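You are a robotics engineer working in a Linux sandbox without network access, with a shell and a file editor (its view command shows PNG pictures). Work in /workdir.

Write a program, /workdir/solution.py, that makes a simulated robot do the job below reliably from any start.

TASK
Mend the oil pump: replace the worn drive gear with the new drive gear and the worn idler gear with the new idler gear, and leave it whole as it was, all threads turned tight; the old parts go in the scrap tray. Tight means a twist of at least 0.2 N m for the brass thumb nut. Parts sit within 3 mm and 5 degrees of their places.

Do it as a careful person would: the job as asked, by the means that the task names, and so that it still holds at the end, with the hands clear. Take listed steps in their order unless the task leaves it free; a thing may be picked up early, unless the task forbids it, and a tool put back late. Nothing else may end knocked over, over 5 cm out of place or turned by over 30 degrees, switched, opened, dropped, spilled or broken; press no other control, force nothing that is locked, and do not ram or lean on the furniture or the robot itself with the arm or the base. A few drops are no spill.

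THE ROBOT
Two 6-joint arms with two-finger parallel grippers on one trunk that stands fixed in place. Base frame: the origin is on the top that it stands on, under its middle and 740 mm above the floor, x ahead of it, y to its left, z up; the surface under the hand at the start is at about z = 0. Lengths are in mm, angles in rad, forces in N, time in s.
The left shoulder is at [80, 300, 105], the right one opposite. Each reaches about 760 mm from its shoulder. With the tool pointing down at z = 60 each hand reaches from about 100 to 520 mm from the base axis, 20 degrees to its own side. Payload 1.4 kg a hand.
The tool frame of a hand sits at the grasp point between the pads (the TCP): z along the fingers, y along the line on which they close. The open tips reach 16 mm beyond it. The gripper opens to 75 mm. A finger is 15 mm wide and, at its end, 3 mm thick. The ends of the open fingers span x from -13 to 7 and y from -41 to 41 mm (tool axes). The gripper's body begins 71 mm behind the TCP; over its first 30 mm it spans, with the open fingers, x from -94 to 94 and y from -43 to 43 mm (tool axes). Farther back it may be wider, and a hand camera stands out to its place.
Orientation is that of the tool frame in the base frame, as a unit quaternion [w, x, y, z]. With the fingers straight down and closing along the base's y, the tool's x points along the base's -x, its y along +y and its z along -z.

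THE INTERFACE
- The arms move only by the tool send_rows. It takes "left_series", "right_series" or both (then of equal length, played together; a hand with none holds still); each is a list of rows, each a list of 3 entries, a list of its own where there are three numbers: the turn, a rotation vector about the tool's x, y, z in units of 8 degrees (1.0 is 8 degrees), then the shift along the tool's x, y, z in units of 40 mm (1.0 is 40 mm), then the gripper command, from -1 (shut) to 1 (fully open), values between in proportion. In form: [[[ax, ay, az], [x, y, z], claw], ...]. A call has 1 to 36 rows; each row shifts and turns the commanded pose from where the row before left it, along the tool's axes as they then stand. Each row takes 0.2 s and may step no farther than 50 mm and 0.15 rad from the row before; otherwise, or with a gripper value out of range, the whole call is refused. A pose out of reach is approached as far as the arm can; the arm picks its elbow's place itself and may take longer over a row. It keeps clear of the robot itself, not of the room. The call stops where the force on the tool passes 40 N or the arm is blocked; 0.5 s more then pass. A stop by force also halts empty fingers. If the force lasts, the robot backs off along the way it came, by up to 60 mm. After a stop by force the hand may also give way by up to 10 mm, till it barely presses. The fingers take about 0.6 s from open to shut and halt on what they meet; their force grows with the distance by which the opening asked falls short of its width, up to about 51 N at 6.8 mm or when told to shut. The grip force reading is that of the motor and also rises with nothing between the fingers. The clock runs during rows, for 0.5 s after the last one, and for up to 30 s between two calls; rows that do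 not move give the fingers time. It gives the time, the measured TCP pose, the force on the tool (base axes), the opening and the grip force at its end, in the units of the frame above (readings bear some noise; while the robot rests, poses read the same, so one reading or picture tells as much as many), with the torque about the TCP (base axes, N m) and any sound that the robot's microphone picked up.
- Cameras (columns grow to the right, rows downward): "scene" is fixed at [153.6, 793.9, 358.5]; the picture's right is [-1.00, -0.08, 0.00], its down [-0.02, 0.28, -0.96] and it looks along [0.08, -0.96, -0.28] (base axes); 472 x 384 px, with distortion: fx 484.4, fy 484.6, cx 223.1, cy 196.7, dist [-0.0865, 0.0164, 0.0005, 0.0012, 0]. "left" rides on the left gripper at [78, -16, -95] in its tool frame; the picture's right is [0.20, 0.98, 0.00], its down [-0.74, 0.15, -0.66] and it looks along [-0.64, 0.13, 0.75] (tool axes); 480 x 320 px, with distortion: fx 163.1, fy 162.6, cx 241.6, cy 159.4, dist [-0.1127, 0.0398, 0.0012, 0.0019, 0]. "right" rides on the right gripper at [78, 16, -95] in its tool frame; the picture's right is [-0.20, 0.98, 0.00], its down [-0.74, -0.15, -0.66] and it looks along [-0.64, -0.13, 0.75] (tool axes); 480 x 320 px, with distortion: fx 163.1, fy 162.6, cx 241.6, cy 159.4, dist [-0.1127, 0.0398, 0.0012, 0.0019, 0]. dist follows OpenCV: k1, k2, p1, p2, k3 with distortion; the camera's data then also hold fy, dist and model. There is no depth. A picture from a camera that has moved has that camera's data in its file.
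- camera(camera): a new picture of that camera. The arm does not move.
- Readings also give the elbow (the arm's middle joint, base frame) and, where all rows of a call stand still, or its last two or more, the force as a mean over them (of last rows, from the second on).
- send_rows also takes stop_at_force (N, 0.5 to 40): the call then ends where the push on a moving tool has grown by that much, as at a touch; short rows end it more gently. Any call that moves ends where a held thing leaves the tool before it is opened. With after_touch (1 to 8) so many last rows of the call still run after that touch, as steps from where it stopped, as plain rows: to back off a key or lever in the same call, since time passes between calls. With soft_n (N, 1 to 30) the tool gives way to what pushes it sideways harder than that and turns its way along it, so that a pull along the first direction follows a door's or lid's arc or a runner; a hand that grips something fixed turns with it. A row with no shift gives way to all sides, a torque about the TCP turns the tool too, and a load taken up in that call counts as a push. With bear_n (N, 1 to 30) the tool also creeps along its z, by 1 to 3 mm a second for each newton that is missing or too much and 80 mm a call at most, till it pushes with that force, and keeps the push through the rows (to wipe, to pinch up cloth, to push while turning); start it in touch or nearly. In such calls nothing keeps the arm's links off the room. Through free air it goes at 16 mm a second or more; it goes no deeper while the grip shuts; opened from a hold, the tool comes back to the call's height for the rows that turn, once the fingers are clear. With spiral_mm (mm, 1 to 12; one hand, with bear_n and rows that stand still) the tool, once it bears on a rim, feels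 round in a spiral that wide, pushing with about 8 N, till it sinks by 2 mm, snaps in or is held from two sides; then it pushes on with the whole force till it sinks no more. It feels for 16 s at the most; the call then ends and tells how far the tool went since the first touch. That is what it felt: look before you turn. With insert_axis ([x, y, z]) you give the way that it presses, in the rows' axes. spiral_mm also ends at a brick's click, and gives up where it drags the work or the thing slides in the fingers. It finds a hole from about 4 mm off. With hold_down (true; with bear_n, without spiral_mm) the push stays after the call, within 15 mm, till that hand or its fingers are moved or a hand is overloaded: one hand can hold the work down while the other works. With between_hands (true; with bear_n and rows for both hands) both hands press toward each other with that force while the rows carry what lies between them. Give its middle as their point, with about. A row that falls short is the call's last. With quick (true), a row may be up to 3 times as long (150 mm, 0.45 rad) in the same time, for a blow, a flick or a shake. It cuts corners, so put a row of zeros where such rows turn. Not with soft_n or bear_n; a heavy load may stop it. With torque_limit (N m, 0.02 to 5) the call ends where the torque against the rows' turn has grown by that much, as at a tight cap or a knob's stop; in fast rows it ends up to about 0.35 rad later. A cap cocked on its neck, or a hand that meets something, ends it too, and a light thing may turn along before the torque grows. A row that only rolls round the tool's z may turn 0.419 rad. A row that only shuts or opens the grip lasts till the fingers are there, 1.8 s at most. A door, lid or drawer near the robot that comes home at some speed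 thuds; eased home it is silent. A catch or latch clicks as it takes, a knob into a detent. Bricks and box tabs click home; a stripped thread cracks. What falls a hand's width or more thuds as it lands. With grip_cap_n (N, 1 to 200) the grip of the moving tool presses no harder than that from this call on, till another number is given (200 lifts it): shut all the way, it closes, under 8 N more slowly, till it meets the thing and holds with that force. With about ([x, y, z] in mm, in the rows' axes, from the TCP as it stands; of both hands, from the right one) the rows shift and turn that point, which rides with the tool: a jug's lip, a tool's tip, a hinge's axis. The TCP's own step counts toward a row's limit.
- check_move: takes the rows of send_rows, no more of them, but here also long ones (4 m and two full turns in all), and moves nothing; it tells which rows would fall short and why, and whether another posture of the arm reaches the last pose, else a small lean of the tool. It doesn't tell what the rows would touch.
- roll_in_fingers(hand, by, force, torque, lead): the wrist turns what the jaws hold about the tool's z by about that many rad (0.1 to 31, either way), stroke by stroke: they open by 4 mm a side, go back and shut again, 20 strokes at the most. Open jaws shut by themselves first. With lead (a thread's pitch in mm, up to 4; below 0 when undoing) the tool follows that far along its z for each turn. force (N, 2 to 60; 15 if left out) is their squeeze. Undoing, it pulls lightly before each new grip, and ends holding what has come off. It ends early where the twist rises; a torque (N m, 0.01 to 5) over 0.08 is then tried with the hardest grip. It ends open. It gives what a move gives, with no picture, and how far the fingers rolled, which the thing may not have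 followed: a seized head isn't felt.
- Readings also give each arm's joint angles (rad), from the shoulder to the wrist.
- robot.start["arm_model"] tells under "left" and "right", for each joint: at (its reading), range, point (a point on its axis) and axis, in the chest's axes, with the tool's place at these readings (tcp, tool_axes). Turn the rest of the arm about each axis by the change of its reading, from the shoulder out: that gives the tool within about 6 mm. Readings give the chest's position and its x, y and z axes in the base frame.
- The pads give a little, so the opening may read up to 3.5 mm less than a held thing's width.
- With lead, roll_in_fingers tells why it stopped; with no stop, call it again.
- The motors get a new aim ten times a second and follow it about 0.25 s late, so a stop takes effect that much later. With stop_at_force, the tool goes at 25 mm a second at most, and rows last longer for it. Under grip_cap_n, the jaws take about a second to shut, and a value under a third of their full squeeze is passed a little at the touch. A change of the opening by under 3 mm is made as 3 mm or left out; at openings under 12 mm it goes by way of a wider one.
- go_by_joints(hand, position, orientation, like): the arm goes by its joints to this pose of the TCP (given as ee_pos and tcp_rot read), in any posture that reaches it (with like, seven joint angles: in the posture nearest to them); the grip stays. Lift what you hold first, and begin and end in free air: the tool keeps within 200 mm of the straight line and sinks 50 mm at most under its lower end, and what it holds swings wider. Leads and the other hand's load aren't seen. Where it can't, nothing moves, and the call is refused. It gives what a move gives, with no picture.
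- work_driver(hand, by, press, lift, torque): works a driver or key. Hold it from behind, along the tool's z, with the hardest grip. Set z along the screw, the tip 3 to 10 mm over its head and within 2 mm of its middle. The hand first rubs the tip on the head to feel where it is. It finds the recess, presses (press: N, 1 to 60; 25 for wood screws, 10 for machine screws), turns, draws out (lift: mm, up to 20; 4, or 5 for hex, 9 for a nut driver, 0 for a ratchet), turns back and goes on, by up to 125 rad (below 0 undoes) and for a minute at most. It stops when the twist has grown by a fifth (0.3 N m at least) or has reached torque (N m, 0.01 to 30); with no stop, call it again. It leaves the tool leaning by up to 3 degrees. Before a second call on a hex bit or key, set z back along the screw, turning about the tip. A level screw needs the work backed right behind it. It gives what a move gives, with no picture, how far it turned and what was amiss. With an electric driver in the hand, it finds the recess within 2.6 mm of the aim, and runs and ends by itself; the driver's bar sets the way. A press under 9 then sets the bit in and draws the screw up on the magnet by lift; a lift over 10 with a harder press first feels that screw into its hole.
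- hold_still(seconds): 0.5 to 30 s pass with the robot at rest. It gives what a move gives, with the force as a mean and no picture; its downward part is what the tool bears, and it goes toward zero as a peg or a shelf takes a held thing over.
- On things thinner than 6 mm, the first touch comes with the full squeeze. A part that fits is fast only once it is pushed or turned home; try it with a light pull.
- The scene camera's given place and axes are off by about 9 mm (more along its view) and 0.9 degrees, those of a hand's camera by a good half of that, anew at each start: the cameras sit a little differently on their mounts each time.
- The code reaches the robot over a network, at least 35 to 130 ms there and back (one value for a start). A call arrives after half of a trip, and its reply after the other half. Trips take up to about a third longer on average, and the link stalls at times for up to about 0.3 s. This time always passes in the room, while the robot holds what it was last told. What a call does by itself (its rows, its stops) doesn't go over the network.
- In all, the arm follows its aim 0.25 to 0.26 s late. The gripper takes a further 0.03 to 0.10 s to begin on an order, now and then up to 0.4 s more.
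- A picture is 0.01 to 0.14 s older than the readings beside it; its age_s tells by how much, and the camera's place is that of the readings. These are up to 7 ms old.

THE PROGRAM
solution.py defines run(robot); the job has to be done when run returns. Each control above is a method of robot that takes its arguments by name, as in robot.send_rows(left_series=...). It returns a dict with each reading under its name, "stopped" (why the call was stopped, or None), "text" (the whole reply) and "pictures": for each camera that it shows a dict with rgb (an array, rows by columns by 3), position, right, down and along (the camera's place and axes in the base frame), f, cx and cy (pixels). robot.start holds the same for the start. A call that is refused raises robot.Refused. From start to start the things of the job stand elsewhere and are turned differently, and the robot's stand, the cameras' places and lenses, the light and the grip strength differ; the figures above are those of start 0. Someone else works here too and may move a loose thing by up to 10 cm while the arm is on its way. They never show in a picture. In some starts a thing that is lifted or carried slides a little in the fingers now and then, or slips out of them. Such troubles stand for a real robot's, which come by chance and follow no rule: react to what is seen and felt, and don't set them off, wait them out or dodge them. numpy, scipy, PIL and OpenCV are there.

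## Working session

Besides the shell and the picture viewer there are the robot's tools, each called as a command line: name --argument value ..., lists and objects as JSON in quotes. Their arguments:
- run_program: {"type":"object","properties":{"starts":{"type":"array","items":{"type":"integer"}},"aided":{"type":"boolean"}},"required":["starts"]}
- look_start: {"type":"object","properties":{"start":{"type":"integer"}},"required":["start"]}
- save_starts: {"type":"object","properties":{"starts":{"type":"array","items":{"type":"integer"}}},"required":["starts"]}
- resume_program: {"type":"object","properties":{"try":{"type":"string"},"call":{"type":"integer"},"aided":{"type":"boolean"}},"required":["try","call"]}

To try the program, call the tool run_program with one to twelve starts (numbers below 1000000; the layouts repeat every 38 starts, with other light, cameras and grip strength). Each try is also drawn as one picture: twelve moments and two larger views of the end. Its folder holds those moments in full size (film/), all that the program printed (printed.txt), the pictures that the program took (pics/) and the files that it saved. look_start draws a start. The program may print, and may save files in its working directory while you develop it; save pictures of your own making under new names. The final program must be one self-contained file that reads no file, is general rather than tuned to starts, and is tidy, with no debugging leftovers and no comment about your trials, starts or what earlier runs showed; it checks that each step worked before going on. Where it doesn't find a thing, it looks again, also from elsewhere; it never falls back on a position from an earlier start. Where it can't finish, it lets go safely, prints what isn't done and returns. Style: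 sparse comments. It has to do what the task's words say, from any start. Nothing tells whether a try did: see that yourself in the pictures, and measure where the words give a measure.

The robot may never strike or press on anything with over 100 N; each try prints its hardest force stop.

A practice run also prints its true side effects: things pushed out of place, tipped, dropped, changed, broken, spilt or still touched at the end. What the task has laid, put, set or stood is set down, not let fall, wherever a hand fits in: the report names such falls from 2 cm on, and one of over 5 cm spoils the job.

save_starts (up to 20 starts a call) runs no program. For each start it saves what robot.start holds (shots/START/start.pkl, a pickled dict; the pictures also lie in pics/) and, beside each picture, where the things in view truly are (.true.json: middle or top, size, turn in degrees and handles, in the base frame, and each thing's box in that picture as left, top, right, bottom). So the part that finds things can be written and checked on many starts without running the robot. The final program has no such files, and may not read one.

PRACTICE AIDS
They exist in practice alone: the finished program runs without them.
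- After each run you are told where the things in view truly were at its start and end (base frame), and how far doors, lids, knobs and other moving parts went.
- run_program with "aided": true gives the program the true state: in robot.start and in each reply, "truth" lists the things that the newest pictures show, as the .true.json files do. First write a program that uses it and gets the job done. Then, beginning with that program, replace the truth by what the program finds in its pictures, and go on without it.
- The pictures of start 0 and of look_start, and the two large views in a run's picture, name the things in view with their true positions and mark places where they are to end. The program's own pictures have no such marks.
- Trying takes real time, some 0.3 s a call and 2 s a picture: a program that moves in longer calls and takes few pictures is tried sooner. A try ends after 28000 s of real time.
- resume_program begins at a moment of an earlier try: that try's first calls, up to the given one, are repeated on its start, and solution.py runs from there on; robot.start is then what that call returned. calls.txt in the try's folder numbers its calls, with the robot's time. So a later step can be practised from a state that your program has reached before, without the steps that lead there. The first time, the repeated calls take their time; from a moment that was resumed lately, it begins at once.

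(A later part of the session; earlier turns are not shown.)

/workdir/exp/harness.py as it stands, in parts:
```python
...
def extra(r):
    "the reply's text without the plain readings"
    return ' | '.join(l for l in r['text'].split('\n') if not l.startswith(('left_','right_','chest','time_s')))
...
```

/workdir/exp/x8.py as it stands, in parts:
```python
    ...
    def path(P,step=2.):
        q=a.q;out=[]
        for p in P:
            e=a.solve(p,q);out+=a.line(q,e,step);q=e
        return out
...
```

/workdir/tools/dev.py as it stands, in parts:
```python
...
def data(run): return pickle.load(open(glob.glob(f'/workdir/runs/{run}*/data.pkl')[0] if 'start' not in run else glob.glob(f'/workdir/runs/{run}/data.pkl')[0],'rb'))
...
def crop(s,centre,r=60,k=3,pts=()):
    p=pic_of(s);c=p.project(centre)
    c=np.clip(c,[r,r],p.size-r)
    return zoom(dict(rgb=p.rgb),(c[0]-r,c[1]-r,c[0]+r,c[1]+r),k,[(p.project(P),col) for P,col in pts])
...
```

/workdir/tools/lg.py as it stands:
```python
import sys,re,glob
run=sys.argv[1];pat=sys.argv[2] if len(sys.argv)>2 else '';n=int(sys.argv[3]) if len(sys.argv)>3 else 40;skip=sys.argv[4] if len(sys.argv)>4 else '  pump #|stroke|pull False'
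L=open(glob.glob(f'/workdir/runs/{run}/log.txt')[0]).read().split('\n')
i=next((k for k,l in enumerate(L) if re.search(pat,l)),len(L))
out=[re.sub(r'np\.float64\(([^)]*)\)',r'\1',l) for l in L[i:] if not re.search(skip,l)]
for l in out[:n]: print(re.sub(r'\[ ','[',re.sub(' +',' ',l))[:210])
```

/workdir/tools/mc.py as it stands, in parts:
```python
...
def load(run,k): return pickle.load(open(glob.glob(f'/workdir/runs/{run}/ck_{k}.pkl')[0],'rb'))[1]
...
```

```bash
cd /workdir && python3 - <<'E'
import sys
sys.path[:0]=['/workdir/tools','/workdir/exp']
import pickle,numpy as np,glob,re
import sol,harness
d=pickle.load(open('/workdir/runs/041_start29/data.pkl','rb'))
for n,name,k,r in d['log']:
    if n in(393,394,395,408,409,410,468,469):
        print(n,name,r['time_s'],r['left_joint angles'],r['left_ee_pos'],harness.extra(r)[:400])
        for row in k.get('left_series',[]): print('     ',np.round(row[0],3),np.round(row[1],3),round(row[2],2))
E
grep -h "STOP" runs/0[34]*/log.txt | grep -o "row [0-9]*: [^)]*)" | sed 's/[0-9.]\+/N/g' | sort | uniq -c
```

```text
393 send_rows 766.1 [0.674, -0.108, 0.0, 1.983, 1.248, 1.522, 1.525] [219.7, 106.0, 113.7] left joints allow a turn about the tool's z of: [3.84, -0.349]
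      [0. 0. 0.] [0. 0. 0.] 0.09
      [-0.45 -0.03 -2.67] [-0.04  0.64 -0.04] 0.09
      [ 0.    0.02 -2.7 ] [0.1  0.01 0.03] 0.09
      [ 0.21 -0.23 -2.58] [-0.16 -0.09  0.05] 0.09
      [ 0.22  0.39 -2.6 ] [ 0.27 -0.23 -0.08] 0.09
      [ 0.01 -0.02 -2.58] [-0.03  0.   -0.02] 0.09
      [ 0.02 -0.01 -2.58] [ 0.25 -0.03 -0.02] 0.09
      [ 0.2  -0.44 -2.55] [-0.4  -0.09  0.03] 0.09
      [ 0.01 -0.03 -2.58] [-0.04 -0.01 -0.03] 0.09
      [ 0.02 -0.02 -2.58] [-0.03 -0.01 -0.03] 0.09
      [-0.42  0.08 -2.61] [ 0.11  0.34 -0.03] 0.09
      [-0.  0. -0.] [0. 0. 0.] 0.09
      [0. 0. 0.] [0. 0. 0.] -0.4
394 send_rows 769.9 [1.03, -0.157, 0.0, 2.021, 1.237, 1.515, -1.665] [215.5, 108.0, 110.6] left joints allow a turn about the tool's z of: [0.175, -4.014]
      [ 0.4  -0.37  2.08] [-0.07 -0.59  0.02] -0.4
      [-0.01  0.01  1.72] [0.01 0.01 0.02] -0.4
      [-0.01  0.01  1.72] [0.01 0.01 0.02] -0.4
      [0.01 0.01 1.72] [ 0.02 -0.01  0.02] -0.4
      [-0.24  0.39  1.71] [ 0.31  0.23 -0.06] -0.4
      [-0.01  0.    1.72] [0.01 0.   0.01] -0.4
      [-0.01  0.    1.72] [0.01 0.   0.01] -0.4
      [-0.01  0.02  1.72] [0.29 0.02 0.  ] -0.4
      [-0.13 -0.43  1.73] [-0.37  0.07  0.06] -0.4
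      [ 0.01 -0.01  1.72] [ 0.   -0.01  0.  ] -0.4
      [-0.   -0.    1.72] [ 0.    0.01 -0.  ] -0.4
      [ 0.01 -0.01  1.72] [ 0. -0. -0.] -0.4
      [-0.01 -0.01  1.72] [-0.    0.01 -0.01] -0.4
      [0.43 0.1  1.71] [ 0.13 -0.35 -0.03] -0.4
      [-0.01  0.    1.6 ] [0.1 0.  0. ] -0.4
395 send_rows 771.2 [1.03, -0.157, 0.0, 2.019, 1.234, 1.51, -1.676] [215.2, 106.5, 110.4] left hand out of reach, approached as far as the arm can: row 1 (row 1: the arm can't take that pose from this posture; short by 0.0 mm and 0.07 rad) | left joints allow a turn about the tool's z of: [0.349, -4.014]
      [0. 0. 0.] [0. 0. 0.] 0.09
      [-0.45 -0.03 -2.78] [-0.04  0.64 -0.06] 0.09
      [ 0.    0.02 -2.81] [0.1  0.01 0.03] 0.09
      [ 0.21 -0.22 -2.69] [-0.16 -0.09  0.05] 0.09
      [ 0.2   0.4  -2.71] [ 0.28 -0.22 -0.08] 0.09
      [-0.  0. -0.] [0. 0. 0.] 0.09
      [0. 0. 0.] [0. 0. 0.] -1.0
408 send_rows 787.6 [0.679, -0.119, 0.0, 1.99, 1.243, 1.513, 1.532] [217.3, 104.2, 114.5] left joints allow a turn about the tool's z of: [3.84, -0.349]
      [0. 0. 0.] [0. 0. 0.] 0.09
      [-0.22  0.15 -2.75] [ 0.17  0.26 -0.02] 0.09
      [ 0.01  0.01 -2.58] [-0.01 -0.01  0.03] 0.09
      [-0.01  0.02 -2.58] [-0.    0.01  0.02] 0.09
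      [ 0.49  0.24 -2.59] [ 0.16 -0.38 -0.05] 0.09
      [ 0.   -0.02 -2.58] [-0.03  0.   -0.02] 0.09
      [ 0.01 -0.01 -2.58] [ 0.24 -0.03 -0.02] 0.09
      [ 0.02 -0.01 -2.58] [-0.03 -0.02 -0.02] 0.09
      [ 0.32 -0.35 -2.55] [-0.35 -0.21  0.02] 0.09
      [ 0.02 -0.02 -2.58] [-0.04 -0.02 -0.03] 0.09
      [-0.43  0.08 -2.61] [ 0.11  0.33 -0.03] 0.09
      [-0.  0. -0.] [0. 0. 0.] 0.09
      [0. 0. 0.] [0. 0. 0.] -0.4
409 send_rows 791.2 [1.035, -0.162, 0.0, 2.023, 1.229, 1.522, -1.623] [215.7, 108.4, 111.4] left joints allow a turn about the tool's z of: [0.175, -4.014]
      [ 0.4  -0.37  2.08] [-0.07 -0.58  0.03] -0.4
      [-0.01  0.01  1.72] [0.01 0.01 0.02] -0.4
      [-0.01  0.01  1.72] [0.01 0.01 0.02] -0.4
      [0.01 0.01 1.72] [ 0.02 -0.    0.02] -0.4
      [-0.    0.    1.72] [ 0.01 -0.    0.02] -0.4
      [0.01 0.01 1.72] [ 0.01 -0.01  0.01] -0.4
      [0.   0.01 1.72] [ 0.01 -0.    0.01] -0.4
      [0.02 0.02 1.72] [ 0.29  0.   -0.02] -0.4
      [ 0.   -0.    1.72] [0.   0.01 0.  ] -0.4
      [ 0.01 -0.01  1.72] [ 0. -0.  0.] -0.4
      [0.01 0.   1.72] [ 0.01  0.   -0.  ] -0.4
      [-0.   -0.02  1.72] [-0.01  0.01 -0.  ] -0.4
      [-0.01 -0.01  1.72] [-0.    0.01 -0.01] -0.4
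      [0.44 0.09 1.71] [ 0.13 -0.35 -0.03] -0.4
      [-0.01  0.    1.6 ] [0.11 0.   0.  ] -0.4
410 send_rows 792.6 [1.035, -0.162, 0.0, 2.023, 1.23, 1.517, -1.665] [215.1, 106.4, 111.3] left hand out of reach, approached as far as the arm can: row 1 (row 1: the arm can't take that pose from this posture; short by 0.0 mm and 0.07 rad) | left joints allow a turn about the tool's z of: [0.349, -4.014]
      [0. 0. 0.] [0. 0. 0.] 0.09
      [-0.    0.   -2.85] [-0.03  0.25 -0.06] 0.09
      [-0.4  -0.17 -2.74] [-0.05  0.36  0.04] 0.09
      [-0.01  0.02 -2.69] [-0.    0.01  0.02] 0.09
      [ 0.48  0.26 -2.7 ] [ 0.17 -0.37 -0.06] 0.09
      [-0.  0. -0.] [0. 0. 0.] 0.09
      [0. 0. 0.] [0. 0. 0.] -1.0
468 send_rows 872.6 [0.679, -0.122, 0.0, 1.991, 1.243, 1.504, 1.536] [216.6, 103.1, 115.7] left joints allow a turn about the tool's z of: [3.84, -0.349]
      [0. 0. 0.] [0. 0. 0.] 0.09
      [-0.22  0.14 -2.97] [ 0.1   0.26 -0.01] 0.09
      [-0.    0.02 -2.92] [ 0.04 -0.    0.03] 0.09
      [-0.02  0.01 -2.86] [-0.01  0.01  0.02] 0.09
      [ 0.15  0.42 -2.87] [ 0.29 -0.2  -0.07] 0.09
      [ 0.33 -0.02 -2.86] [-0.08 -0.18 -0.02] 0.09
      [ 0.01 -0.01 -2.87] [ 0.23  0.01 -0.03] 0.09
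      [ 0.02 -0.01 -2.86] [-0.03 -0.02 -0.02] 0.09
      [ 0.03 -0.01 -2.86] [-0.03 -0.03 -0.01] 0.09
      [ 0.02  0.01 -2.86] [-0.02 -0.02 -0.  ] 0.09
      [-0.  0. -0.] [0. 0. 0.] 0.09
      [0. 0. 0.] [0. 0. 0.] -0.4
469 send_rows 875.7 [0.862, 0.042, 0.0, 1.831, 1.304, 1.525, 0.049] [202.5, 118.5, 114.6] left joints allow a turn about the tool's z of: [2.269, -2.094] | stopped in row 8 (left hand): the held thing left the tool; the commanded pose is now the measured one
      [ 0.38 -0.37  2.08] [-0.07 -0.57  0.03] -0.4
      [-0.    0.01  1.72] [0.01 0.01 0.02] -0.4
      [-0.01  0.01  1.72] [0.01 0.01 0.02] -0.4
      [0.01 0.01 1.72] [0.02 0.   0.02] -0.4
      [-0.    0.    1.72] [0.01 0.   0.02] -0.4
      [0.01 0.01 1.72] [ 0.02 -0.01  0.01] -0.4
      [0.   0.01 1.72] [ 0.01 -0.    0.01] -0.4
      [ 0.02 -0.    1.72] [ 0.27  0.01 -0.02] -0.4
      [ 0.01 -0.    1.72] [0.01 0.01 0.  ] -0.4
      [ 0.01 -0.01  1.72] [0. 0. 0.] -0.4
      [ 0.01 -0.01  1.72] [ 0.01 -0.   -0.  ] -0.4
      [-0.   -0.02  1.72] [-0.01  0.01 -0.  ] -0.4
      [-0.01 -0.01  1.72] [-0.    0.01 -0.01] -0.4
      [0.43 0.09 1.71] [ 0.12 -0.34 -0.03] -0.4
      [-0.01  0.    1.6 ] [0.11 0.   0.  ] -0.4
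      7 row N: joint N at its end (N is at the shoulder)
      7 row N: the arm can't take that pose from this posture; short by N mm and N rad)
      2 row N: the arm would meet the other arm; short by N mm and N rad)
     51 row N: the arm would meet the robot's body; short by N mm and N rad)
```

```bash
cd /workdir && python3 tools/lg.py 041_start32 "STEP screw" 150 "  pump #|strokes" | cut -c1-190
```

```text
[339 667] STEP screw a thumb nut tight
[339 667] choose thumb nut ('left', 5.89, 0.0, 27.0, 0, 0) 0.4s
[342 673] sight #86 thumb nut 0.96 [322.5 138.4 -6. -0. -0.1 -83.1] d [2.2 0.8 -3.2] T[329.0, 130.0] z0.0 y-35.0 t0
[345 676] sight #87 thumb nut 0.96 [323. 138. -7. -0. -0.1 -83. ] d [0.4 -0.4 -1. ] T[329.0, 130.0] z0.0 y-35.0 t0
[347 678] sight #88 thumb nut 0.92 [322.2 137.9 -5.8 -0.1 -0.1 -83. ] d [-0.8 -0.1 1.3] T[329.0, 130.0] z0.0 y-35.0 t0
[348 679] closed thumb nut 26.8 [0.6 0.1 -0.2]
[350 682] held #89 0.87 [-0.8 0.3 19.4] d [-0.4 0.3 0.1 0.1 0.6 -0. ] at [323.7 137.8 28.9 0.6 -0.3 -83.1] w 26.8 T[330.0, 130.0] z35.0 y-35.0 t1
[352 687] STOP left [215.6 69.1 138.8 0.4 0.6 53.9] [-0.6 -1.3 -0.3] [-0.04, 0.0, -0.03] left joints allow a turn about the tool's z of: [4.014, -0.349] | stopped in row 18 (left hand): the 
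[353 688] PRINT Trying to screw a thumb nut tight: the thumb nut slipped out
[361 702] search_pump #91 thumb nut lost 0.28 T[269.0, 132.0] z0.0 y-29.0 t180
[382 741] judge #98 thumb nut [260. 140. 0.] 2 0.2s spare 0.32 [0.86 0.79 0.79] [263. 138. 2.] tilt 179 [1.19 0.81 1.19 0.81]
[382 741] FOUND [('thumb nut', array([263., 138., 2.]), 179, 'NoneType', 'T[269.0, 132.0] z0.0 y-29.0 t180')]
[382 741] choose thumb nut None 2.1s
[382 741] choose thumb nut None 2.1s
[382 741] choose thumb nut None 2.1s
[382 741] choose thumb nut None 2.1s
[382 741] choose thumb nut ('left', 5.5, 0.8, 27.0, 0, 0) 2.5s
[385 758] sight #99 thumb nut 0.81 [265.1 134.2 10. 0.3 -1.2 -152.5] d [2.4 -4.4 -2. ] T[269.0, 132.0] z0.0 y-29.0 t180
[388 760] sight #100 thumb nut 0.73 [264.8 133.3 10.6 0.3 -1.2 -150.7] d [-0.3 -0.9 0.6] T[269.0, 132.0] z0.0 y-29.0 t180
[392 765] sight #101 thumb nut 0.62 [264.8 133.8 11.8 0.4 -1.2 -147.1] d [-0. 0.4 1.2] T[269.0, 132.0] z0.0 y-29.0 t180
[393 766] closed thumb nut 26.5 [7.5 1.4 5.2]
[395 769] held #102 0.78 0.77 0.66 0.73 [-1.6 0.4 3.4] d [0.7 0.3 0.1 -0. 0.2 0.1] at [264.6 134. 53.7 0.2 -1.1 -164.4] w 26.5 T[268.0, 133.0] z43.0 y-29.0 t180
[395 769] put left (array([194. , 148.2, 14.8, -57.1, -1.2, -43.4]), 95)
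[397 776] held #103 0.70 0.77 0.76 0.73 [-1.3 0.4 3.4] d [0.3 -0. -0. -0. 0. 0.1] at [194.3 149.2 50.2 -57. -1. -43.2] w 26.5 T[200.0, 144.0] z36.0 y73.0 t95
[399 780] let go [195.7 147.9 15. -56.9 -1.3 -42.6] [-0.2 -1. 10. ]
[425 834] judge #110 thumb nut [196. 132. 0.] 2 0.2s spare 0.02 [0.84 0.26 0.45] [192. 132. 4.] tilt 3 [0.15 -0.24 0.15 -0.24]
[425 834] judge #110 thumb nut [196. 132. 0.] 11 2.1s spare 0.11 [0.9 0.58 0.65] [194. 132. 8.] tilt 92 [0.66 -0.02 0.66 -0.02]
[425 834] FOUND [('thumb nut', array([194., 132., 8.]), 92, 'NoneType', 'T[204.0, 126.0] z0.0 y93.0 t90')]
[425 834] choose thumb nut ('left', 3.14, 0.8, 27.0, 0, 7) 1.8s
[428 853] STOP left [187.5 129.6 101.7 40.3 7.4 -169.4] [-0.5 -0.3 0.4] [0.05, 0.01, 0.05] left hand out of reach, approached as far as the arm can: row 20 (row 20: the arm would meet the ro
[428 853] PRINT Trying to screw a thumb nut tight: the left arm was stopped: out of reach
[430 855] choose thumb nut ('right', 3.14, 0.8, 27.0, 0, 7) 2.0s
[436 878] sight #111 thumb nut 0.11 [204.3 133.6 8.6 -56.3 -10.6 -169.3] d [0. 0. 0.] T[288.0, 146.0] z-1.0 y99.0 t90
[436 878] PRINT Trying to screw a thumb nut tight: the thumb nut is not where it was
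[461 938] judge #118 thumb nut [276. 156. 0.] 2 0.2s spare 0.09 [0.44 0.82 0.5 ] [273. 153. 11.] tilt 3 [0.3 0.24 0.3 0.24]
[461 938] FOUND [('thumb nut', array([273., 153., 11.]), 3, 'NoneType', 'T[288.0, 146.0] z-1.0 y99.0 t90')]
[461 938] choose thumb nut ('left', 5.89, 0.0, 27.0, 0, 0) 0.5s
[464 946] sight #119 thumb nut 0.65 [273.8 153.2 0.3 3.4 -0.1 -0. ] d [1.4 -0.2 -0.4] T[288.0, 146.0] z-1.0 y99.0 t90
[467 948] sight #120 thumb nut 0.60 [275. 152.8 -1.4 3.4 -0.1 -0.1] d [1.3 -0.4 -1.8] T[288.0, 146.0] z-1.0 y99.0 t90
[469 951] sight #121 thumb nut 0.65 [275.2 153.1 -0.8 3.4 -0.1 -0.1] d [0.2 0.3 0.6] T[288.0, 146.0] z-1.0 y99.0 t90
[470 952] closed thumb nut 27.2 [-0.6 1. -0.6]
[472 955] held #122 0.56 0.59 0.52 0.62 [-0.8 -0.4 19. ] d [0.1 -0.1 0.1 -0. -0. 0. ] at [275.3 152.9 33.7 3.4 -0.1 -0.1] w 27.2 T[288.0, 147.0] z34.0 y100.0 t90
[474 960] held #123 0.56 0.55 0.53 0.57 [-1. -0.4 19. ] d [-0.1 -0. -0.1 0. -0. -0. ] at [218.2 69. 119.9 -0.6 0.3 75.3] w 27.1 T[220.0, 66.0] z118.0 y175.0 t93
[477 962] held #124 0.54 0.52 0.52 0.52 [-1. -0.3 18.9] d [-0.1 0. -0. 0. 0. -0. ] at [218.3 68.5 106.7 -0.1 -0.2 75.6] w 27.1 T[221.0, 65.0] z104.0 y175.0 t93
[481 968] press [0.4 -1.2 12.7 -0.1 0.3 73.5] [1.6 1.3 12.7]
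[483 976] press [0. 4. 21.2 -0.8 0.2 -131.8] [-0.5 1. -1.3]
[483 976] pull True 127.2 [-0.5 1. -1.3]
[486 985] held #125 0.46 0.49 0.45 0.51 [-1. -0.3 18.9] d [0. 0. 0. 0. 0. 0.] at [217.3 68.2 107.3 -0.1 -0. 74.7] w 25.9 T[218.0, 63.0] z106.0 y-179.0 t96
[496 999] press [0.2 -1.2 12.9 -1. 1. 73.5] [2.2 0.1 6. ]
[498 1006] press [-0.6 2.1 21.9 -0.5 0.6 -132.8] [-0.5 1. -3.1]
[498 1006] pull True 127.9 [-0.5 1. -3.1]
[501 1016] held #126 0.44 0.49 0.42 0.56 [-1. -0.3 18.9] d [0. 0. 0. 0. 0. 0.] at [217.7 67.9 107. -0.1 0. 75. ] w 25.9 T[219.0, 63.0] z106.0 y-178.0 t96
[505 1022] press [-0.5 -0. 12.4 0. 0.3 73.1] [1.5 0.8 11. ]
[507 1029] press [1.5 5. 21.7 -1.1 0.1 -131.4] [-0.3 1.3 -2.3]
[507 1029] pull True 127.7 [-0.3 1.3 -2.3]
[510 1038] held #127 0.45 0.51 0.46 0.54 [-1. -0.3 18.9] d [0. 0. 0. 0. 0. 0.] at [216.7 68.6 106.8 -0.1 0.1 75. ] w 25.9 T[218.0, 64.0] z106.0 y-178.0 t95
[514 1044] press [0.2 -0.4 12.4 -0. 0.3 73.8] [0.3 0.4 12. ]
[516 1052] press [0.1 5.9 21. -0.7 -0.3 -131.5] [-0.8 0.9 -2.1]
[516 1052] pull True 127.1 [-0.8 0.9 -2.1]
[517 1053] PRINT Trying to screw a thumb nut tight: the nut does not take the thread
[517 1053] put left (array([324., 196., 0., -0., -0., 1.]), 0)
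[519 1061] held #128 0.45 0.47 0.43 0.48 [-1. -0.3 18.9] d [0. 0. 0. 0. 0. 0.] at [323.1 198.2 35.8 0.2 -0.4 1.4] w 25.5 T[330.0, 193.0] z36.0 y113.0 t94
[521 1065] let go [324.8 194.7 -1.2 -0.5 0.2 0.9] [1.3 0.4 9.6]
[525 1069] sight #129 thumb nut 0.51 [325.3 198.9 -2.5 -0.6 0.1 0.8] d [0.1 3.5 -2.3] T[334.0, 193.0] z-1.0 y113.0 t90
[525 1069] choose thumb nut ('left', 5.89, 0.0, 27.0, 0, 0) 0.5s
[528 1073] sight #130 thumb nut 0.54 [324.6 198.7 -3.6 -0.6 0.1 0.8] d [-0.8 -0.2 -1.1] T[334.0, 193.0] z-1.0 y113.0 t90
[531 1076] sight #131 thumb nut 0.66 [324.5 198.1 -3. -0.6 0.1 0.9] d [-0.1 -0.5 0.6] T[334.0, 193.0] z-1.0 y113.0 t90
[533 1078] sight #132 thumb nut 0.55 [324.6 198.2 -1.9 -0.6 0.1 1. ] d [0.1 0.1 1.1] T[334.0, 193.0] z-1.0 y113.0 t90
[534 1079] closed thumb nut 25.5 [0.3 -0.3 -0.6]
[536 1082] held #133 0.43 0.43 0.40 0.46 [-0.9 0.1 18.9] d [0. 0. 0. 0. 0. 0.] at [326.5 199.2 32.9 -0.6 0.1 1.1] w 25.4 T[335.0, 193.0] z33.0 y115.0 t90
[538 1087] held #134 0.40 0.40 0.41 0.51 [-0.9 0.1 18.9] d [0. 0. 0. 0. 0. 0.] at [215.8 68.8 118.4 0.1 -0.1 75.9] w 25.4 T[217.0, 64.0] z119.0 y-170.0 t90
[541 1089] held #135 0.35 0.38 0.29 0.53 [-0.9 0.1 18.9] d [0. 0. 0. 0. 0. 0.] at [217.1 67.7 106.4 0. -0.1 76.2] w 25.1 T[218.0, 62.0] z107.0 y-167.0 t91
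[543 1093] press [0.6 -1. 10.5 -0.1 0.3 74.2] [1.4 1.7 8.1]
[545 1100] press [2. 7.1 16.6 -0.8 -0.6 -131. ] [0.1 0.4 -2.3]
[545 1100] pull True 122.7 [0.1 0.4 -2.3]
[548 1109] held #136 0.39 0.47 0.37 0.52 [-0.9 0.1 18.9] d [0. 0. 0. 0. 0. 0.] at [218.1 67.9 107.6 -0.3 0.3 75.5] w 25.0 T[219.0, 62.0] z108.0 y-168.0 t91
[556 1120] press [-0.4 -1.5 10.6 -0.3 0.4 74.1] [1.8 2.3 12. ]
[557 1126] PRINT Trying to screw a thumb nut tight: the thumb nut slipped out
[565 1140] search_pump #138 thumb nut lost 0.22 T[431.0, 114.0] z0.0 y-45.0 t176
[586 1181] judge #145 thumb nut [424. 124. 0.] 2 0.2s spare 0.29 [0.79 0.81 0.76] [424. 124. 6.] tilt 3 [0.75 0.57 0.75 0.57]
[586 1181] FOUND [('thumb nut', array([424., 124., 6.]), 3, 'NoneType', 'T[431.0, 114.0] z0.0 y-45.0 t176')]
[586 1181] choose thumb nut ('left', 1.18, 0.0, 27.0, 0, 0) 0.5s
[589 1189] sight #146 thumb nut [423.6 124.5 -4. 2.7 -1.4 0.1] d [0. 0. 0.] T[431.0, 114.0] z0.0 y-45.0 t176
[592 1191] sight #147 thumb nut [423.6 124.5 -4. 2.7 -1.4 0.1] d [0. 0. 0.] T[431.0, 114.0] z0.0 y-45.0 t176
[594 1193] sight #148 thumb nut [423.6 124.5 -4. 2.7 -1.4 0.1] d [0. 0. 0.] T[431.0, 114.0] z0.0 y-45.0 t176
[595 1195] closed thumb nut 26.7 [0.6 0.4 -0.2]
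[597 1198] held #149 0.36 0.65 0.66 0.64 [1.7 -0.8 23. ] d [2.2 -1.5 3.7 -0. -8.2 -0.1] at [424. 120.9 25.8 -0.2 -8.8 0.4] w 26.7 T[433.0, 114.0] z34.0 y-63.0 t180
[599 1202] held #150 0.55 0.63 0.58 0.65 [1.3 -0.1 25. ] d [-0.4 0.8 2. 0. 11.1 -0. ] at [218.9 66.9 118.1 6. 9.3 -14.6] w 26.7 T[222.0, 65.0] z123.0 y-77.0 t172
[602 1204] held #151 0.66 0.70 0.66 0.70 [1. -0.1 25.2] d [-0.3 -0.1 0.2 -0. 0.2 -0. ] at [215. 65.9 106.2 0.8 0.4 -15. ] w 26.7 T[217.0, 62.0] z113.0 y-78.0 t177
[610 1216] press [0.5 -0.8 2.4 -0.2 0.3 -15.9] [0. -0.1 0.1]
[612 1223] press [-1.7 2.2 2.4 0.1 -0.3 138.2] [-0.9 4.5 -11.8]
[612 1223] pull False 114.8 [-0.9 4.5 -11.8]
[613 1224] stroke end -0.02 [0.2 0.2 -2.2] grip 53.9 26.9 z 94.3 T[220.0, 62.0] z94.0 y79.0 t180
[615 1232] stroke end 0.07 [-0.8 -0.1 1.3] grip 36.2 26.4 z 93.6 T[220.0, 62.0] z93.0 y-120.0 t180
[617 1239] stroke end 0.0 [-0.8 -1.1 1.7] grip 41.9 26.9 z 92.9 T[220.0, 62.0] z93.0 y40.0 t180
[619 1247] stroke end 0.05 [-0.9 -0.4 2.3] grip 32.2 26.4 z 92.1 T[220.0, 62.0] z92.0 y-155.0 t180
[621 1255] stroke end 0.04 [-1. -0.9 3.1] grip 32.3 26.6 z 91.4 T[220.0, 62.0] z91.0 y3.0 t180
[623 1262] stroke end 0.05 [-0.4 -0.3 2.4] grip 42.0 26.9 z 90.7 T[220.0, 62.0] z91.0 y164.0 t180
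[625 1270] stroke end 0.08 [-1.3 -0.6 1.6] grip 35.9 26.3 z 90.0 T[220.0, 62.0] z90.0 y-33.0 t180
[627 1277] stroke end 0.01 [-1.3 -0.6 1.6] grip 41.8 26.8 z 89.3 T[220.0, 62.0] z89.0 y130.0 t180
[629 1284] stroke end 0.04 [0.2 0.3 2.2] grip 36.3 26.2 z 88.6 T[220.0, 62.0] z89.0 y-62.0 t180
[631 1292] stroke end 0.05 [-1.8 -0.7 2.4] grip 41.4 26.8 z 87.8 T[220.0, 62.0] z88.0 y105.0 t180
[633 1300] stroke end 0.4 [-0.5 -1.7 2. ] grip 34.3 26.9 z 87.2 T[220.0, 62.0] z87.0 y-81.0 t180
[639 1308] tighten True [-0.06, 0.05, -0.02, 0.4, -0.36, 0.27, 0.34, 0.49, 0.05, 0.0]
[639 1308] STEP screw a thumb nut tight
[639 1308] choose thumb nut ('right', 0.79, 0.0, 27.0, 0, 0) 0.6s
[643 1322] sight #152 thumb nut 0.94 [249.3 -152.4 -4.7 0.5 0.3 -112.6] d [1.8 -2.5 -2.1] T[245.0, -158.0] z0.0 y-83.0 t0
[646 1324] sight #153 thumb nut 0.95 [248.8 -151.8 -5.1 0.5 0.3 -112.7] d [-0.5 0.6 -0.4] T[245.0, -158.0] z0.0 y-83.0 t0
[648 1327] sight #154 thumb nut 0.95 [247.7 -152.1 -3. 0.5 0.3 -112.7] d [-1.1 -0.3 2. ] T[245.0, -158.0] z0.0 y-83.0 t0
[649 1328] closed thumb nut 26.6 [1.9 0.4 -1.9]
[651 1330] held #155 0.79 [0.8 -0.2 17.8] d [-0.2 -0.2 0.2 -0. 0.3 0. ] at [249. -152.5 31.6 0.8 0.4 -112.8] w 26.6 T[246.0, -159.0] z35.0 y-82.0 t1
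[653 1338] held #156 0.76 0.76 0.71 0.77 [0.6 -0.4 18. ] d [-0.2 -0.2 0.2 -0. 0.3 0. ] at [220.7 -57.4 116.7 -0. 0.5 -4.2] w 26.5 T[219.0, -63.0] z118.0 y26.0 t1
[656 1340] held #157 0.78 0.78 0.76 0.79 [0.4 -0.4 18.3] d [-0.2 -0. 0.2 -0. 0.2 -0. ] at [221. -56.1 106.4 -0.3 0.1 -3.8] w 26.5 T[220.0, -62.0] z108.0 y27.0 t1
[666 1354] press [0.9 0.6 10.7 -0. -0.2 -5.9] [-1.2 0.1 10.3]
[668 1362] press [-1.3 -1.3 5.3 0.1 0.4 148.9] [-0.6 1. -15.9]
[668 1362] pull False 110.8 [-0.6 1. -15.9]
[669 1362] stroke end -0.04 [-1.1 0.3 -2.3] grip 54.6 26.3 z 94.3 T[220.0, -62.0] z95.0 y-178.0 t0
[671 1370] stroke end 0.07 [0.6 0.8 0.8] grip 32.3 26.7 z 93.6 T[220.0, -62.0] z94.0 y-17.0 t0
[673 1377] stroke end 0.02 [0.1 0.7 -0.1] grip 40.8 26.9 z 92.9 T[220.0, -62.0] z93.0 y143.0 t0
[675 1385] stroke end 0.04 [0. 0.7 -0.9] grip 31.5 26.5 z 92.1 T[220.0, -62.0] z93.0 y-52.0 t0
[677 1392] stroke end 0.04 [0.5 0.6 0.1] grip 41.6 26.9 z 91.4 T[220.0, -62.0] z92.0 y106.0 t0
[679 1400] stroke end 0.05 [0.4 1.9 -0.3] grip 32.2 26.6 z 90.7 T[220.0, -62.0] z91.0 y-84.0 t0
[681 1407] stroke end 0.06 [0.4 1.5 -0.4] grip 44.7 26.9 z 90.0 T[220.0, -62.0] z91.0 y77.0 t0
[683 1414] stroke end 0.06 [-0.1 1.6 0. ] grip 32.3 26.6 z 89.3 T[220.0, -62.0] z90.0 y-113.0 t0
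[685 1421] stroke end 0.06 [-0.2 2. 0.8] grip 41.0 26.8 z 88.6 T[220.0, -62.0] z89.0 y46.0 t0
[687 1428] stroke end 0.04 [-0.2 1.1 0.4] grip 47.2 27.1 z 87.8 T[220.0, -62.0] z89.0 y-153.0 t0
[689 1436] stroke end 0.07 [0.4 2.4 -0.6] grip 32.1 26.5 z 87.2 T[220.0, -62.0] z88.0 y9.0 t0
[691 1443] stroke end 0.5 [1.6 1.5 0.4] grip 40.7 26.9 z 87.2 T[220.0, -62.0] z87.0 y-160.0 t0
[697 1451] tighten True [-0.02, 0.07, -0.06, 0.5, -0.53, 0.22, 0.33, 0.59, 0.01, 0.0]
[697 1451] STEP see that the pump is whole
[706 1466] inspect 0.71 1276 [0.5 -0.5 0.2 -0.3 -0. -0.1]
[706 1466] inspect 0.76 184 [-0. -0.3 -5.2 0.2 -0.1 -0. ]
[706 1466] PRINT Trying to see that the pump is whole: the thumb nut is not down in its place
[717 1483] inspect 0.73 1225 [0.6 -0.3 0.3 -0.1 -0.3 -0. ]
[717 1483] inspect 0.77 190 [0.2 0.2 -0.1 -0.1 0.1 -0. ]
[717 1483] PRINT Trying to see that the pump is whole: the thumb nut is not down in its place
[728 1499] inspect 0.74 1230 [0.5 -0.2 0.2 -0.1 -0.2 0. ]
[728 1499] inspect 0.82 191 [-0.1 -0.1 0.1 -0. -0.2 -0. ]
[728 1499] PRINT Trying to see that the pump is whole: the thumb nut is not down in its place
[739 1516] inspect 0.72 1225 [0.7 -0.3 0.3 -0.1 -0.3 0. ]
[739 1516] inspect 0.76 186 [0.2 0. 0.1 -0.1 0. -0. ]
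[739 1516] PRINT Trying to see that the pump is whole: the thumb nut is not down in its place
[750 1532] inspect 0.73 1232 [0.6 -0.3 0.3 -0.1 -0.3 0. ]
[750 1532] inspect 0.82 188 [0. 0.2 -0.3 -0. -0.1 -0. ]
[750 1532] PRINT Trying to see that the pump is whole: the thumb nut is not down in its place
[761 1549] inspect 0.72 1229 [0.6 -0.4 0.3 -0.2 -0.2 0. ]
[761 1549] inspect 0.76 195 [0.1 -0.1 0. -0.1 -0.1 -0. ]
[761 1549] PRINT Trying to see that the pump is whole: the thumb nut is not down in its place
[772 1566] inspect 0.74 1233 [0.5 -0.5 0.5 -0.2 0. -0. ]
[772 1566] inspect 0.77 193 [-0.1 -0.1 0.1 0.1 -0. -0. ]
```

```bash
cd /workdir && cat src/f_search.py
```

```text
# ---------------------------------------------------------------- finding things on the bench

CELL = 4.0
BENCH = grid(np.arange(-80, 620, CELL), np.arange(-600, 601, CELL), [0])[:, :, 0]


def from_above(shots, z, measure, screens=()):
    """A measure of each shot over the bench's cells at a height; NaN where the shot doesn't show the cell."""
    layers, points = [], BENCH + np.multiply.outer(z, UP)
    for shot in shots:
        pixels = shot.project(points)
        shown = shot.shows(pixels, 5) & (shot.read(pixels, shot.free) > 0.9) & (norm(BENCH - shot.eye, axis=2) < 560)
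        for screen in screens:
            shown[shown] = ~hidden(points[shown], shot.eye, *screen)
        layers.append(np.where(shown, shot.read(pixels, measure(shot).astype(np.float32)), np.nan))
    return np.array(layers)


def apart(place):
    return norm((BENCH - place)[..., :2], axis=2)


def peaks(score, count, distance):
    """The highest cells, some distance apart."""
    score, found = score.copy(), []
    for _ in range(count):
        cell = np.unravel_index(score.argmax(), score.shape)
        found.append(cell)
        score[apart(BENCH[cell]) < distance] = score.min()
    return found


def matches(share, pattern, yaws):
    """Poses at which a pattern (a function of x and y in its own frame) fits a map of the bench, best first."""
    steps, scores = np.arange(-280, 281, CELL), []
    for yaw in yaws:
        kernel = pattern(*np.moveaxis(grid(steps, steps) @ spin(yaw)[:2, :2], 2, 0))
        scores.append(cv2.filter2D(share, -1, kernel / (kernel > 0).sum(), borderType=cv2.BORDER_CONSTANT))
    best, turn = np.max(scores, 0), np.argmax(scores, 0)
    return [upright(BENCH[cell], yaws[turn[cell]]) for cell in peaks(best, 3, 60) if best[cell] > 0.08]


def slabs(shots, z, colour, length, width):
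    """Likely poses of a coloured rectangle."""

    def pattern(x, y):
        outside = np.maximum(np.abs(x) - length / 2, np.abs(y) - width / 2)
        return (outside < 0) - 0.7 * (np.abs(outside - 16) < 12)

    layers = from_above(shots, z, colour)
    return matches(np.nansum(layers, 0) / (np.isfinite(layers).sum(0) + 1), pattern, rad(np.arange(-90, 90, 6)))


def tint(shot, channel, least):
    """Where a shot is that much more yellow (1) or red (2) than its middling colour."""
    values = shot.maps[..., channel]
    return ((values - np.median(values) - least) / 0.15 + 0.5).clip(0, 1)


def yellow(shot):
    return tint(shot, 1, 0.5) * (1 - tint(shot, 2, 0.75))


def red(shot):
    return tint(shot, 2, 0.8)


def rusty(shot):
    return tint(shot, 2, 0.17) * (1 - tint(shot, 1, 0.75)) * (1 - red(shot))


def grey(shot):
    return 1 - colour(shot)


def texture(shot):
    light = shot.maps[..., 0]
    detail = np.abs(cv2.GaussianBlur(light, (0, 0), 0.8) - cv2.GaussianBlur(light, (0, 0), 2.0))
    detail = cv2.GaussianBlur(detail, (0, 0), 3.0)
    return ((detail - np.percentile(detail, 20)) / 0.04).clip(0, 1)


def colour(shot):
    tints = cv2.GaussianBlur(shot.maps[..., 1:], (0, 0), 1.0)
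    return (norm(tints - np.median(tints, (0, 1)), axis=2) / 0.4 - 0.3).clip(0, 1)


def in_all(*sources):
    """The least that any shot shows of a measure at each cell, so that what only hides the cell drops out."""
    return np.fmin.reduce(from_above(*sources))


def footprint(shapes, margin=0.0):
    """The bench's cells under shapes."""
    mask = np.zeros(BENCH.shape[:2], np.uint8)
    for shape, pose in shapes:
        for side, *ends in shape.solids:
            cells = (apply(pose, np.vstack([side.points + z * UP for z in ends])) - BENCH[0, 0])[:, 1::-1] / CELL
            cv2.fillConvexPoly(mask, hull(cells).round().astype(np.int32), 1)
    return room_round(mask > 0) <= margin


def room_round(taken):
    return CELL * cv2.distanceTransform((~taken).astype(np.uint8), cv2.DIST_L2, 5).clip(0, 1000)


def blobs(share, radius):
    steps = np.arange(-30, 31) * CELL
    kernel = norm(grid(steps, steps), axis=2) <= radius
    return cv2.filter2D(np.nan_to_num(share), -1, kernel / kernel.sum())


def find_leaflet(shots):
    """The pose of the middle of the leaflet's front foot, x pointing behind it."""

    def pattern(x, y):
        outside = np.maximum(-x, np.abs(y) - 212)
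        return ((outside < 0) - 2.0 * (outside > 0) * (outside < 36)) * (x < 90)

    share = np.nan_to_num(3 * in_all(shots, 0, texture)).clip(0, 1) * (BENCH[..., 0] > 130)
    return matches(share, pattern, rad(np.arange(-45, 46, 3)))[:1]


def survey_pump(arms, shots):
    """Finds the pump in the shots and learns the arms' errors from it."""

    def attempt(pose):
        survey = Survey(arms, pose)
        survey.publish()
        size = [len(view_of(shot.refresh(), CLOSED)[1](pose)) / norm(shot.eye - pose[:3, 3]) for shot in shots]
        return survey, sum(max(survey.sight(shots[i], CLOSED) - 0.45, 0) for i in np.argsort(size)[::-1])

    for pose in slabs(shots, 8, yellow, 99, 188):
        tries = [attempt(pose @ upright([0, 0, 0], turn)) for turn in (0, np.pi)]
        survey, score = max(tries, key=lambda pair: pair[1])
        if score > 0.4:
            survey.publish()
            for shot in shots:
                shot.refresh()
            return survey
    return None


def fit_resting(pose, view, doubt):
    """Fits a thing that rests on something level, its place known to about doubt."""
    tipped, turn = abs(pose[2, 2]) < 0.997, min(1.5 * doubt, 5)
    spread = spread_of([doubt, doubt, min(doubt, 3)], [0.5 + 1.5 * tipped, 0.5 + 1.5 * tipped, turn])
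    spread[3:, 3:] += tipped * np.outer(pose[:3, 2], pose[:3, 2]) * rad(turn) ** 2
    if doubt > 3:
        pose = slide(pose, view, 2.5 * doubt)
    return fit_edges(pose, [view], spread, (3, 2.5, 2, 1.5, 1.5))


def attitudes(thing, tilts):
    """Axes that a thing may have at these tilts, some degrees apart."""
    spins = {"nut": [0.0], "cover": rad(np.arange(0, 360, 12))}.get(thing.kind, np.arange(3) * TOOTH / 3)
    for tilt in rad(tilts):
        count = max(round((16 if thing.kind == "cover" else 26) * np.sin(tilt)), 1)
        for yaw, own in itertools.product(np.arange(count) * 2 * np.pi / count, spins):
            yield spin(yaw) @ rot([0, tilt, 0]) @ spin(own)


def heat(picture, edges, span):
    """The likeness of edges for each shift by up to span pixels, spread a little to allow for the camera's error."""
    if len(edges) < 10:
        return np.zeros((1, 1), np.float32)
    pixels, normals = edges.in_picture(picture)
    corner = pixels.round().min(0)
    columns, rows = (pixels.round() - corner).astype(int).T
    pattern = np.zeros((rows.max() + 1, columns.max() + 1, 2), np.float32)
    pattern[rows, columns] = doubled(normals) / max(len(edges), 40)
    patch = cv2.warpAffine(picture.grain, np.c_[np.eye(2), span - corner], np.add(pattern.shape[1::-1], 2 * span))
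    result = cv2.matchTemplate(patch, pattern, cv2.TM_CCORR)
    for loss in (0.0, 0.01, 0.01, 0.02, 0.02, 0.02, 0.02, 0.02):
        result = np.maximum(result, cv2.dilate(result, None) - loss)
    return result


def fit_in_all(pose, views):
    """Fits one attitude to several views, each of which may show the place a little differently. A pose for each."""
    poses = [slide(pose, view, 8) for view in views]
    for turn, reaches in ((6, (3, 2.5)), (4, (2.5, 2)), (2, (2, 1.5)), (0.1, (1.5,))):
        spread = spread_of(2.5, turn)
        fits = [fit_edges(pose, [view], spread, reaches) for pose, view in zip(poses, views)]
        weights = [inv(inv(fit.information + inv(spread))[3:, 3:]) for fit in fits]
        mean = np.linalg.solve(sum(weights), sum(w @ gap(poses[0], fit.pose)[3:] for w, fit in zip(weights, fits)))
        poses = [frame(fit.pose[:3, 3], rot(mean) @ poses[0][:3, :3]) for fit in fits]
    return poses


def joint_likeness(poses, views):
    split = norm(np.ptp([pose[:2, 3] for pose in poses], axis=0))
    return np.mean(list(map(likeness, poses, views))) - 0.01 * max(split - 14, 0)


def recognise(thing, place, shots, others, tilts, rivals):
    """The poses, one for each shot, at which a thing resting near a place, clear of rivals, explains the shots best."""
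    parts, depth = placed(thing.parts, frame(-thing.middle)), 28 if place[2] > 20 else 4
    offsets = grid(np.arange(-26, 27, 2), np.arange(-26, 27, 2), np.arange(-depth, depth + 1, 4)).reshape(-1, 3)
    shifts = [shot.project(place + 15 * UP + offsets) - shot.project(place + 15 * UP) for shot in shots]
    odds = -0.004 * norm(offsets[:, :2], axis=1) - sum(norm((place + offsets - at)[:, :2], axis=1) < 22 for at in rivals)
    tries = []
    for axes in attitudes(thing, tilts):
        pose = thing.resting(place, axes) @ frame(thing.middle)
        score = odds + sum(shot.read(shift + 45, heat(shot, view_of(shot, parts)[1](pose).moved(pose), 45))
                           for shot, shift in zip(shots, shifts))
        tries.append((score.max(), shifted(pose, offsets[score.argmax()])))
    views = [view_of(shot, parts, others) for shot in shots]
    fits = [fit_in_all(guess, views) for _, guess in sorted(tries, key=lambda pair: -pair[0])[:8]]
    return [pose @ frame(-thing.middle) for pose in max(fits, key=lambda poses: joint_likeness(poses, views))]


SHAFT_SIGN = {"drive": 0.5, "idler": 0.2}  # as much as the shaft of a lying gear shows in three shots


def shaft_signs(thing, pose, shot, others):
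    """How much a shot speaks for each kind alike (rows), as it is or overturned (columns)."""
    kinds, chance, signs = [NUT, NUT] if thing.kind == "nut" else [], 0.45, np.zeros((2, 2))
    if thing.kind in GEARS:
        kinds, chance, others = [parts[1:] for parts in GEARS.values()], 0.25, others + placed(thing.parts[:1], pose)
    for (i, parts), (j, at) in itertools.product(enumerate(kinds), enumerate((pose, thing.overturned(pose)))):
        edges = view_of(shot, parts, others)[1](at).moved(at)
        if len(edges):
            signs[i, j] = (agreement(shot, *edges.in_picture(shot)) - chance).sum() / 100
    return signs


def speak_against(signs, margin):
    return signs[:, 1].max() > signs[:, 0].max() + margin


def judge(thing, poses, shots, others):
    """How sure it is that the shots show a thing at these poses: (likeness to spare, thing, pose, shaft signs)."""
    signs = sum(shaft_signs(thing, pose, shot, others) for pose, shot in zip(poses, shots))
    if speak_against(signs, 0.1):
        poses, signs = list(map(thing.overturned, poses)), signs[:, ::-1]
    own = signs[int(thing.kind == "idler"), 0]
    doubt = min(signs.max() - own, 0.1)
    if abs(poses[0][2, 2]) < 0.99:
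        doubt += 0.1 + 0.12 * np.clip(1 - own / SHAFT_SIGN[thing.kind], 0, 1) if thing.kind in GEARS else 0.1
    core = np.c_[disc(9)[::4], np.full(12, thing.middle[2])]
    hue = np.mean([shot.read(shot.project(apply(pose, core)), thing.hue(shot)) for pose, shot in zip(poses, shots)])
    doubt += 0.5 * max(0.7 - hue, 0)
    like = joint_likeness(poses, [view_of(shot, thing.parts, others) for shot in shots])
    return like - thing.like - 0.02 - doubt, thing, poses[-1], signs
```

```bash
cd /workdir && cat > /tmp/v.py <<'E'
from dev import *
d=data('041_start32');S=d['shots']
def nutpose(s):
    c=[t for t in s['things'] if t[1]=='nut'];return c[0][2]
ims=[]
for i in (116,117,118,119,121,122): ims.append(crop(S[i],np.array([275,153,8.]) if i<122 else nutpose(S[i])[:3,3]+[0,0,10],30,4))
for i in (143,144,145,146,148,149): ims.append(crop(S[i],np.array([424,124,6.]) if i<149 else nutpose(S[i])[:3,3]+[0,0,10],30,4))
for i in (150,151,152,154,155,156): 
    c=[t for t in S[i]['things'] if t[1]=='nut'][0 if i<152 else 1][2]
    ims.append(crop(S[i],c[:3,3]+[0,0,10],30,4))
im=np.vstack([np.hstack(ims[k:k+6]) for k in (0,6,12)])
cv2.imwrite('/workdir/view/a.png',im[...,::-1])
E
cd tools && PYTHONPATH=. python3 /tmp/v.py
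```

```text
Traceback (most recent call last):
  File "/tmp/v.py", line 1, in <module>
    from dev import *
  File "/workdir/tools/dev.py", line 2, in <module>
    import vt,pickle,glob,json
  File "/workdir/tools/vt.py", line 3, in <module>
    from sheet import sheet
  File "/workdir/tools/sheet.py", line 1, in <module>
    import pickle,sys,cv2,numpy as np
ModuleNotFoundError: No module named 'cv2'
```

```bash
cd /workdir && echo $PYTHONPATH; sed -i '1i import sys;sys.path.insert(0,"/workdir/tools")' /tmp/v.py && python3 /tmp/v.py
```

```text
(no output)
```

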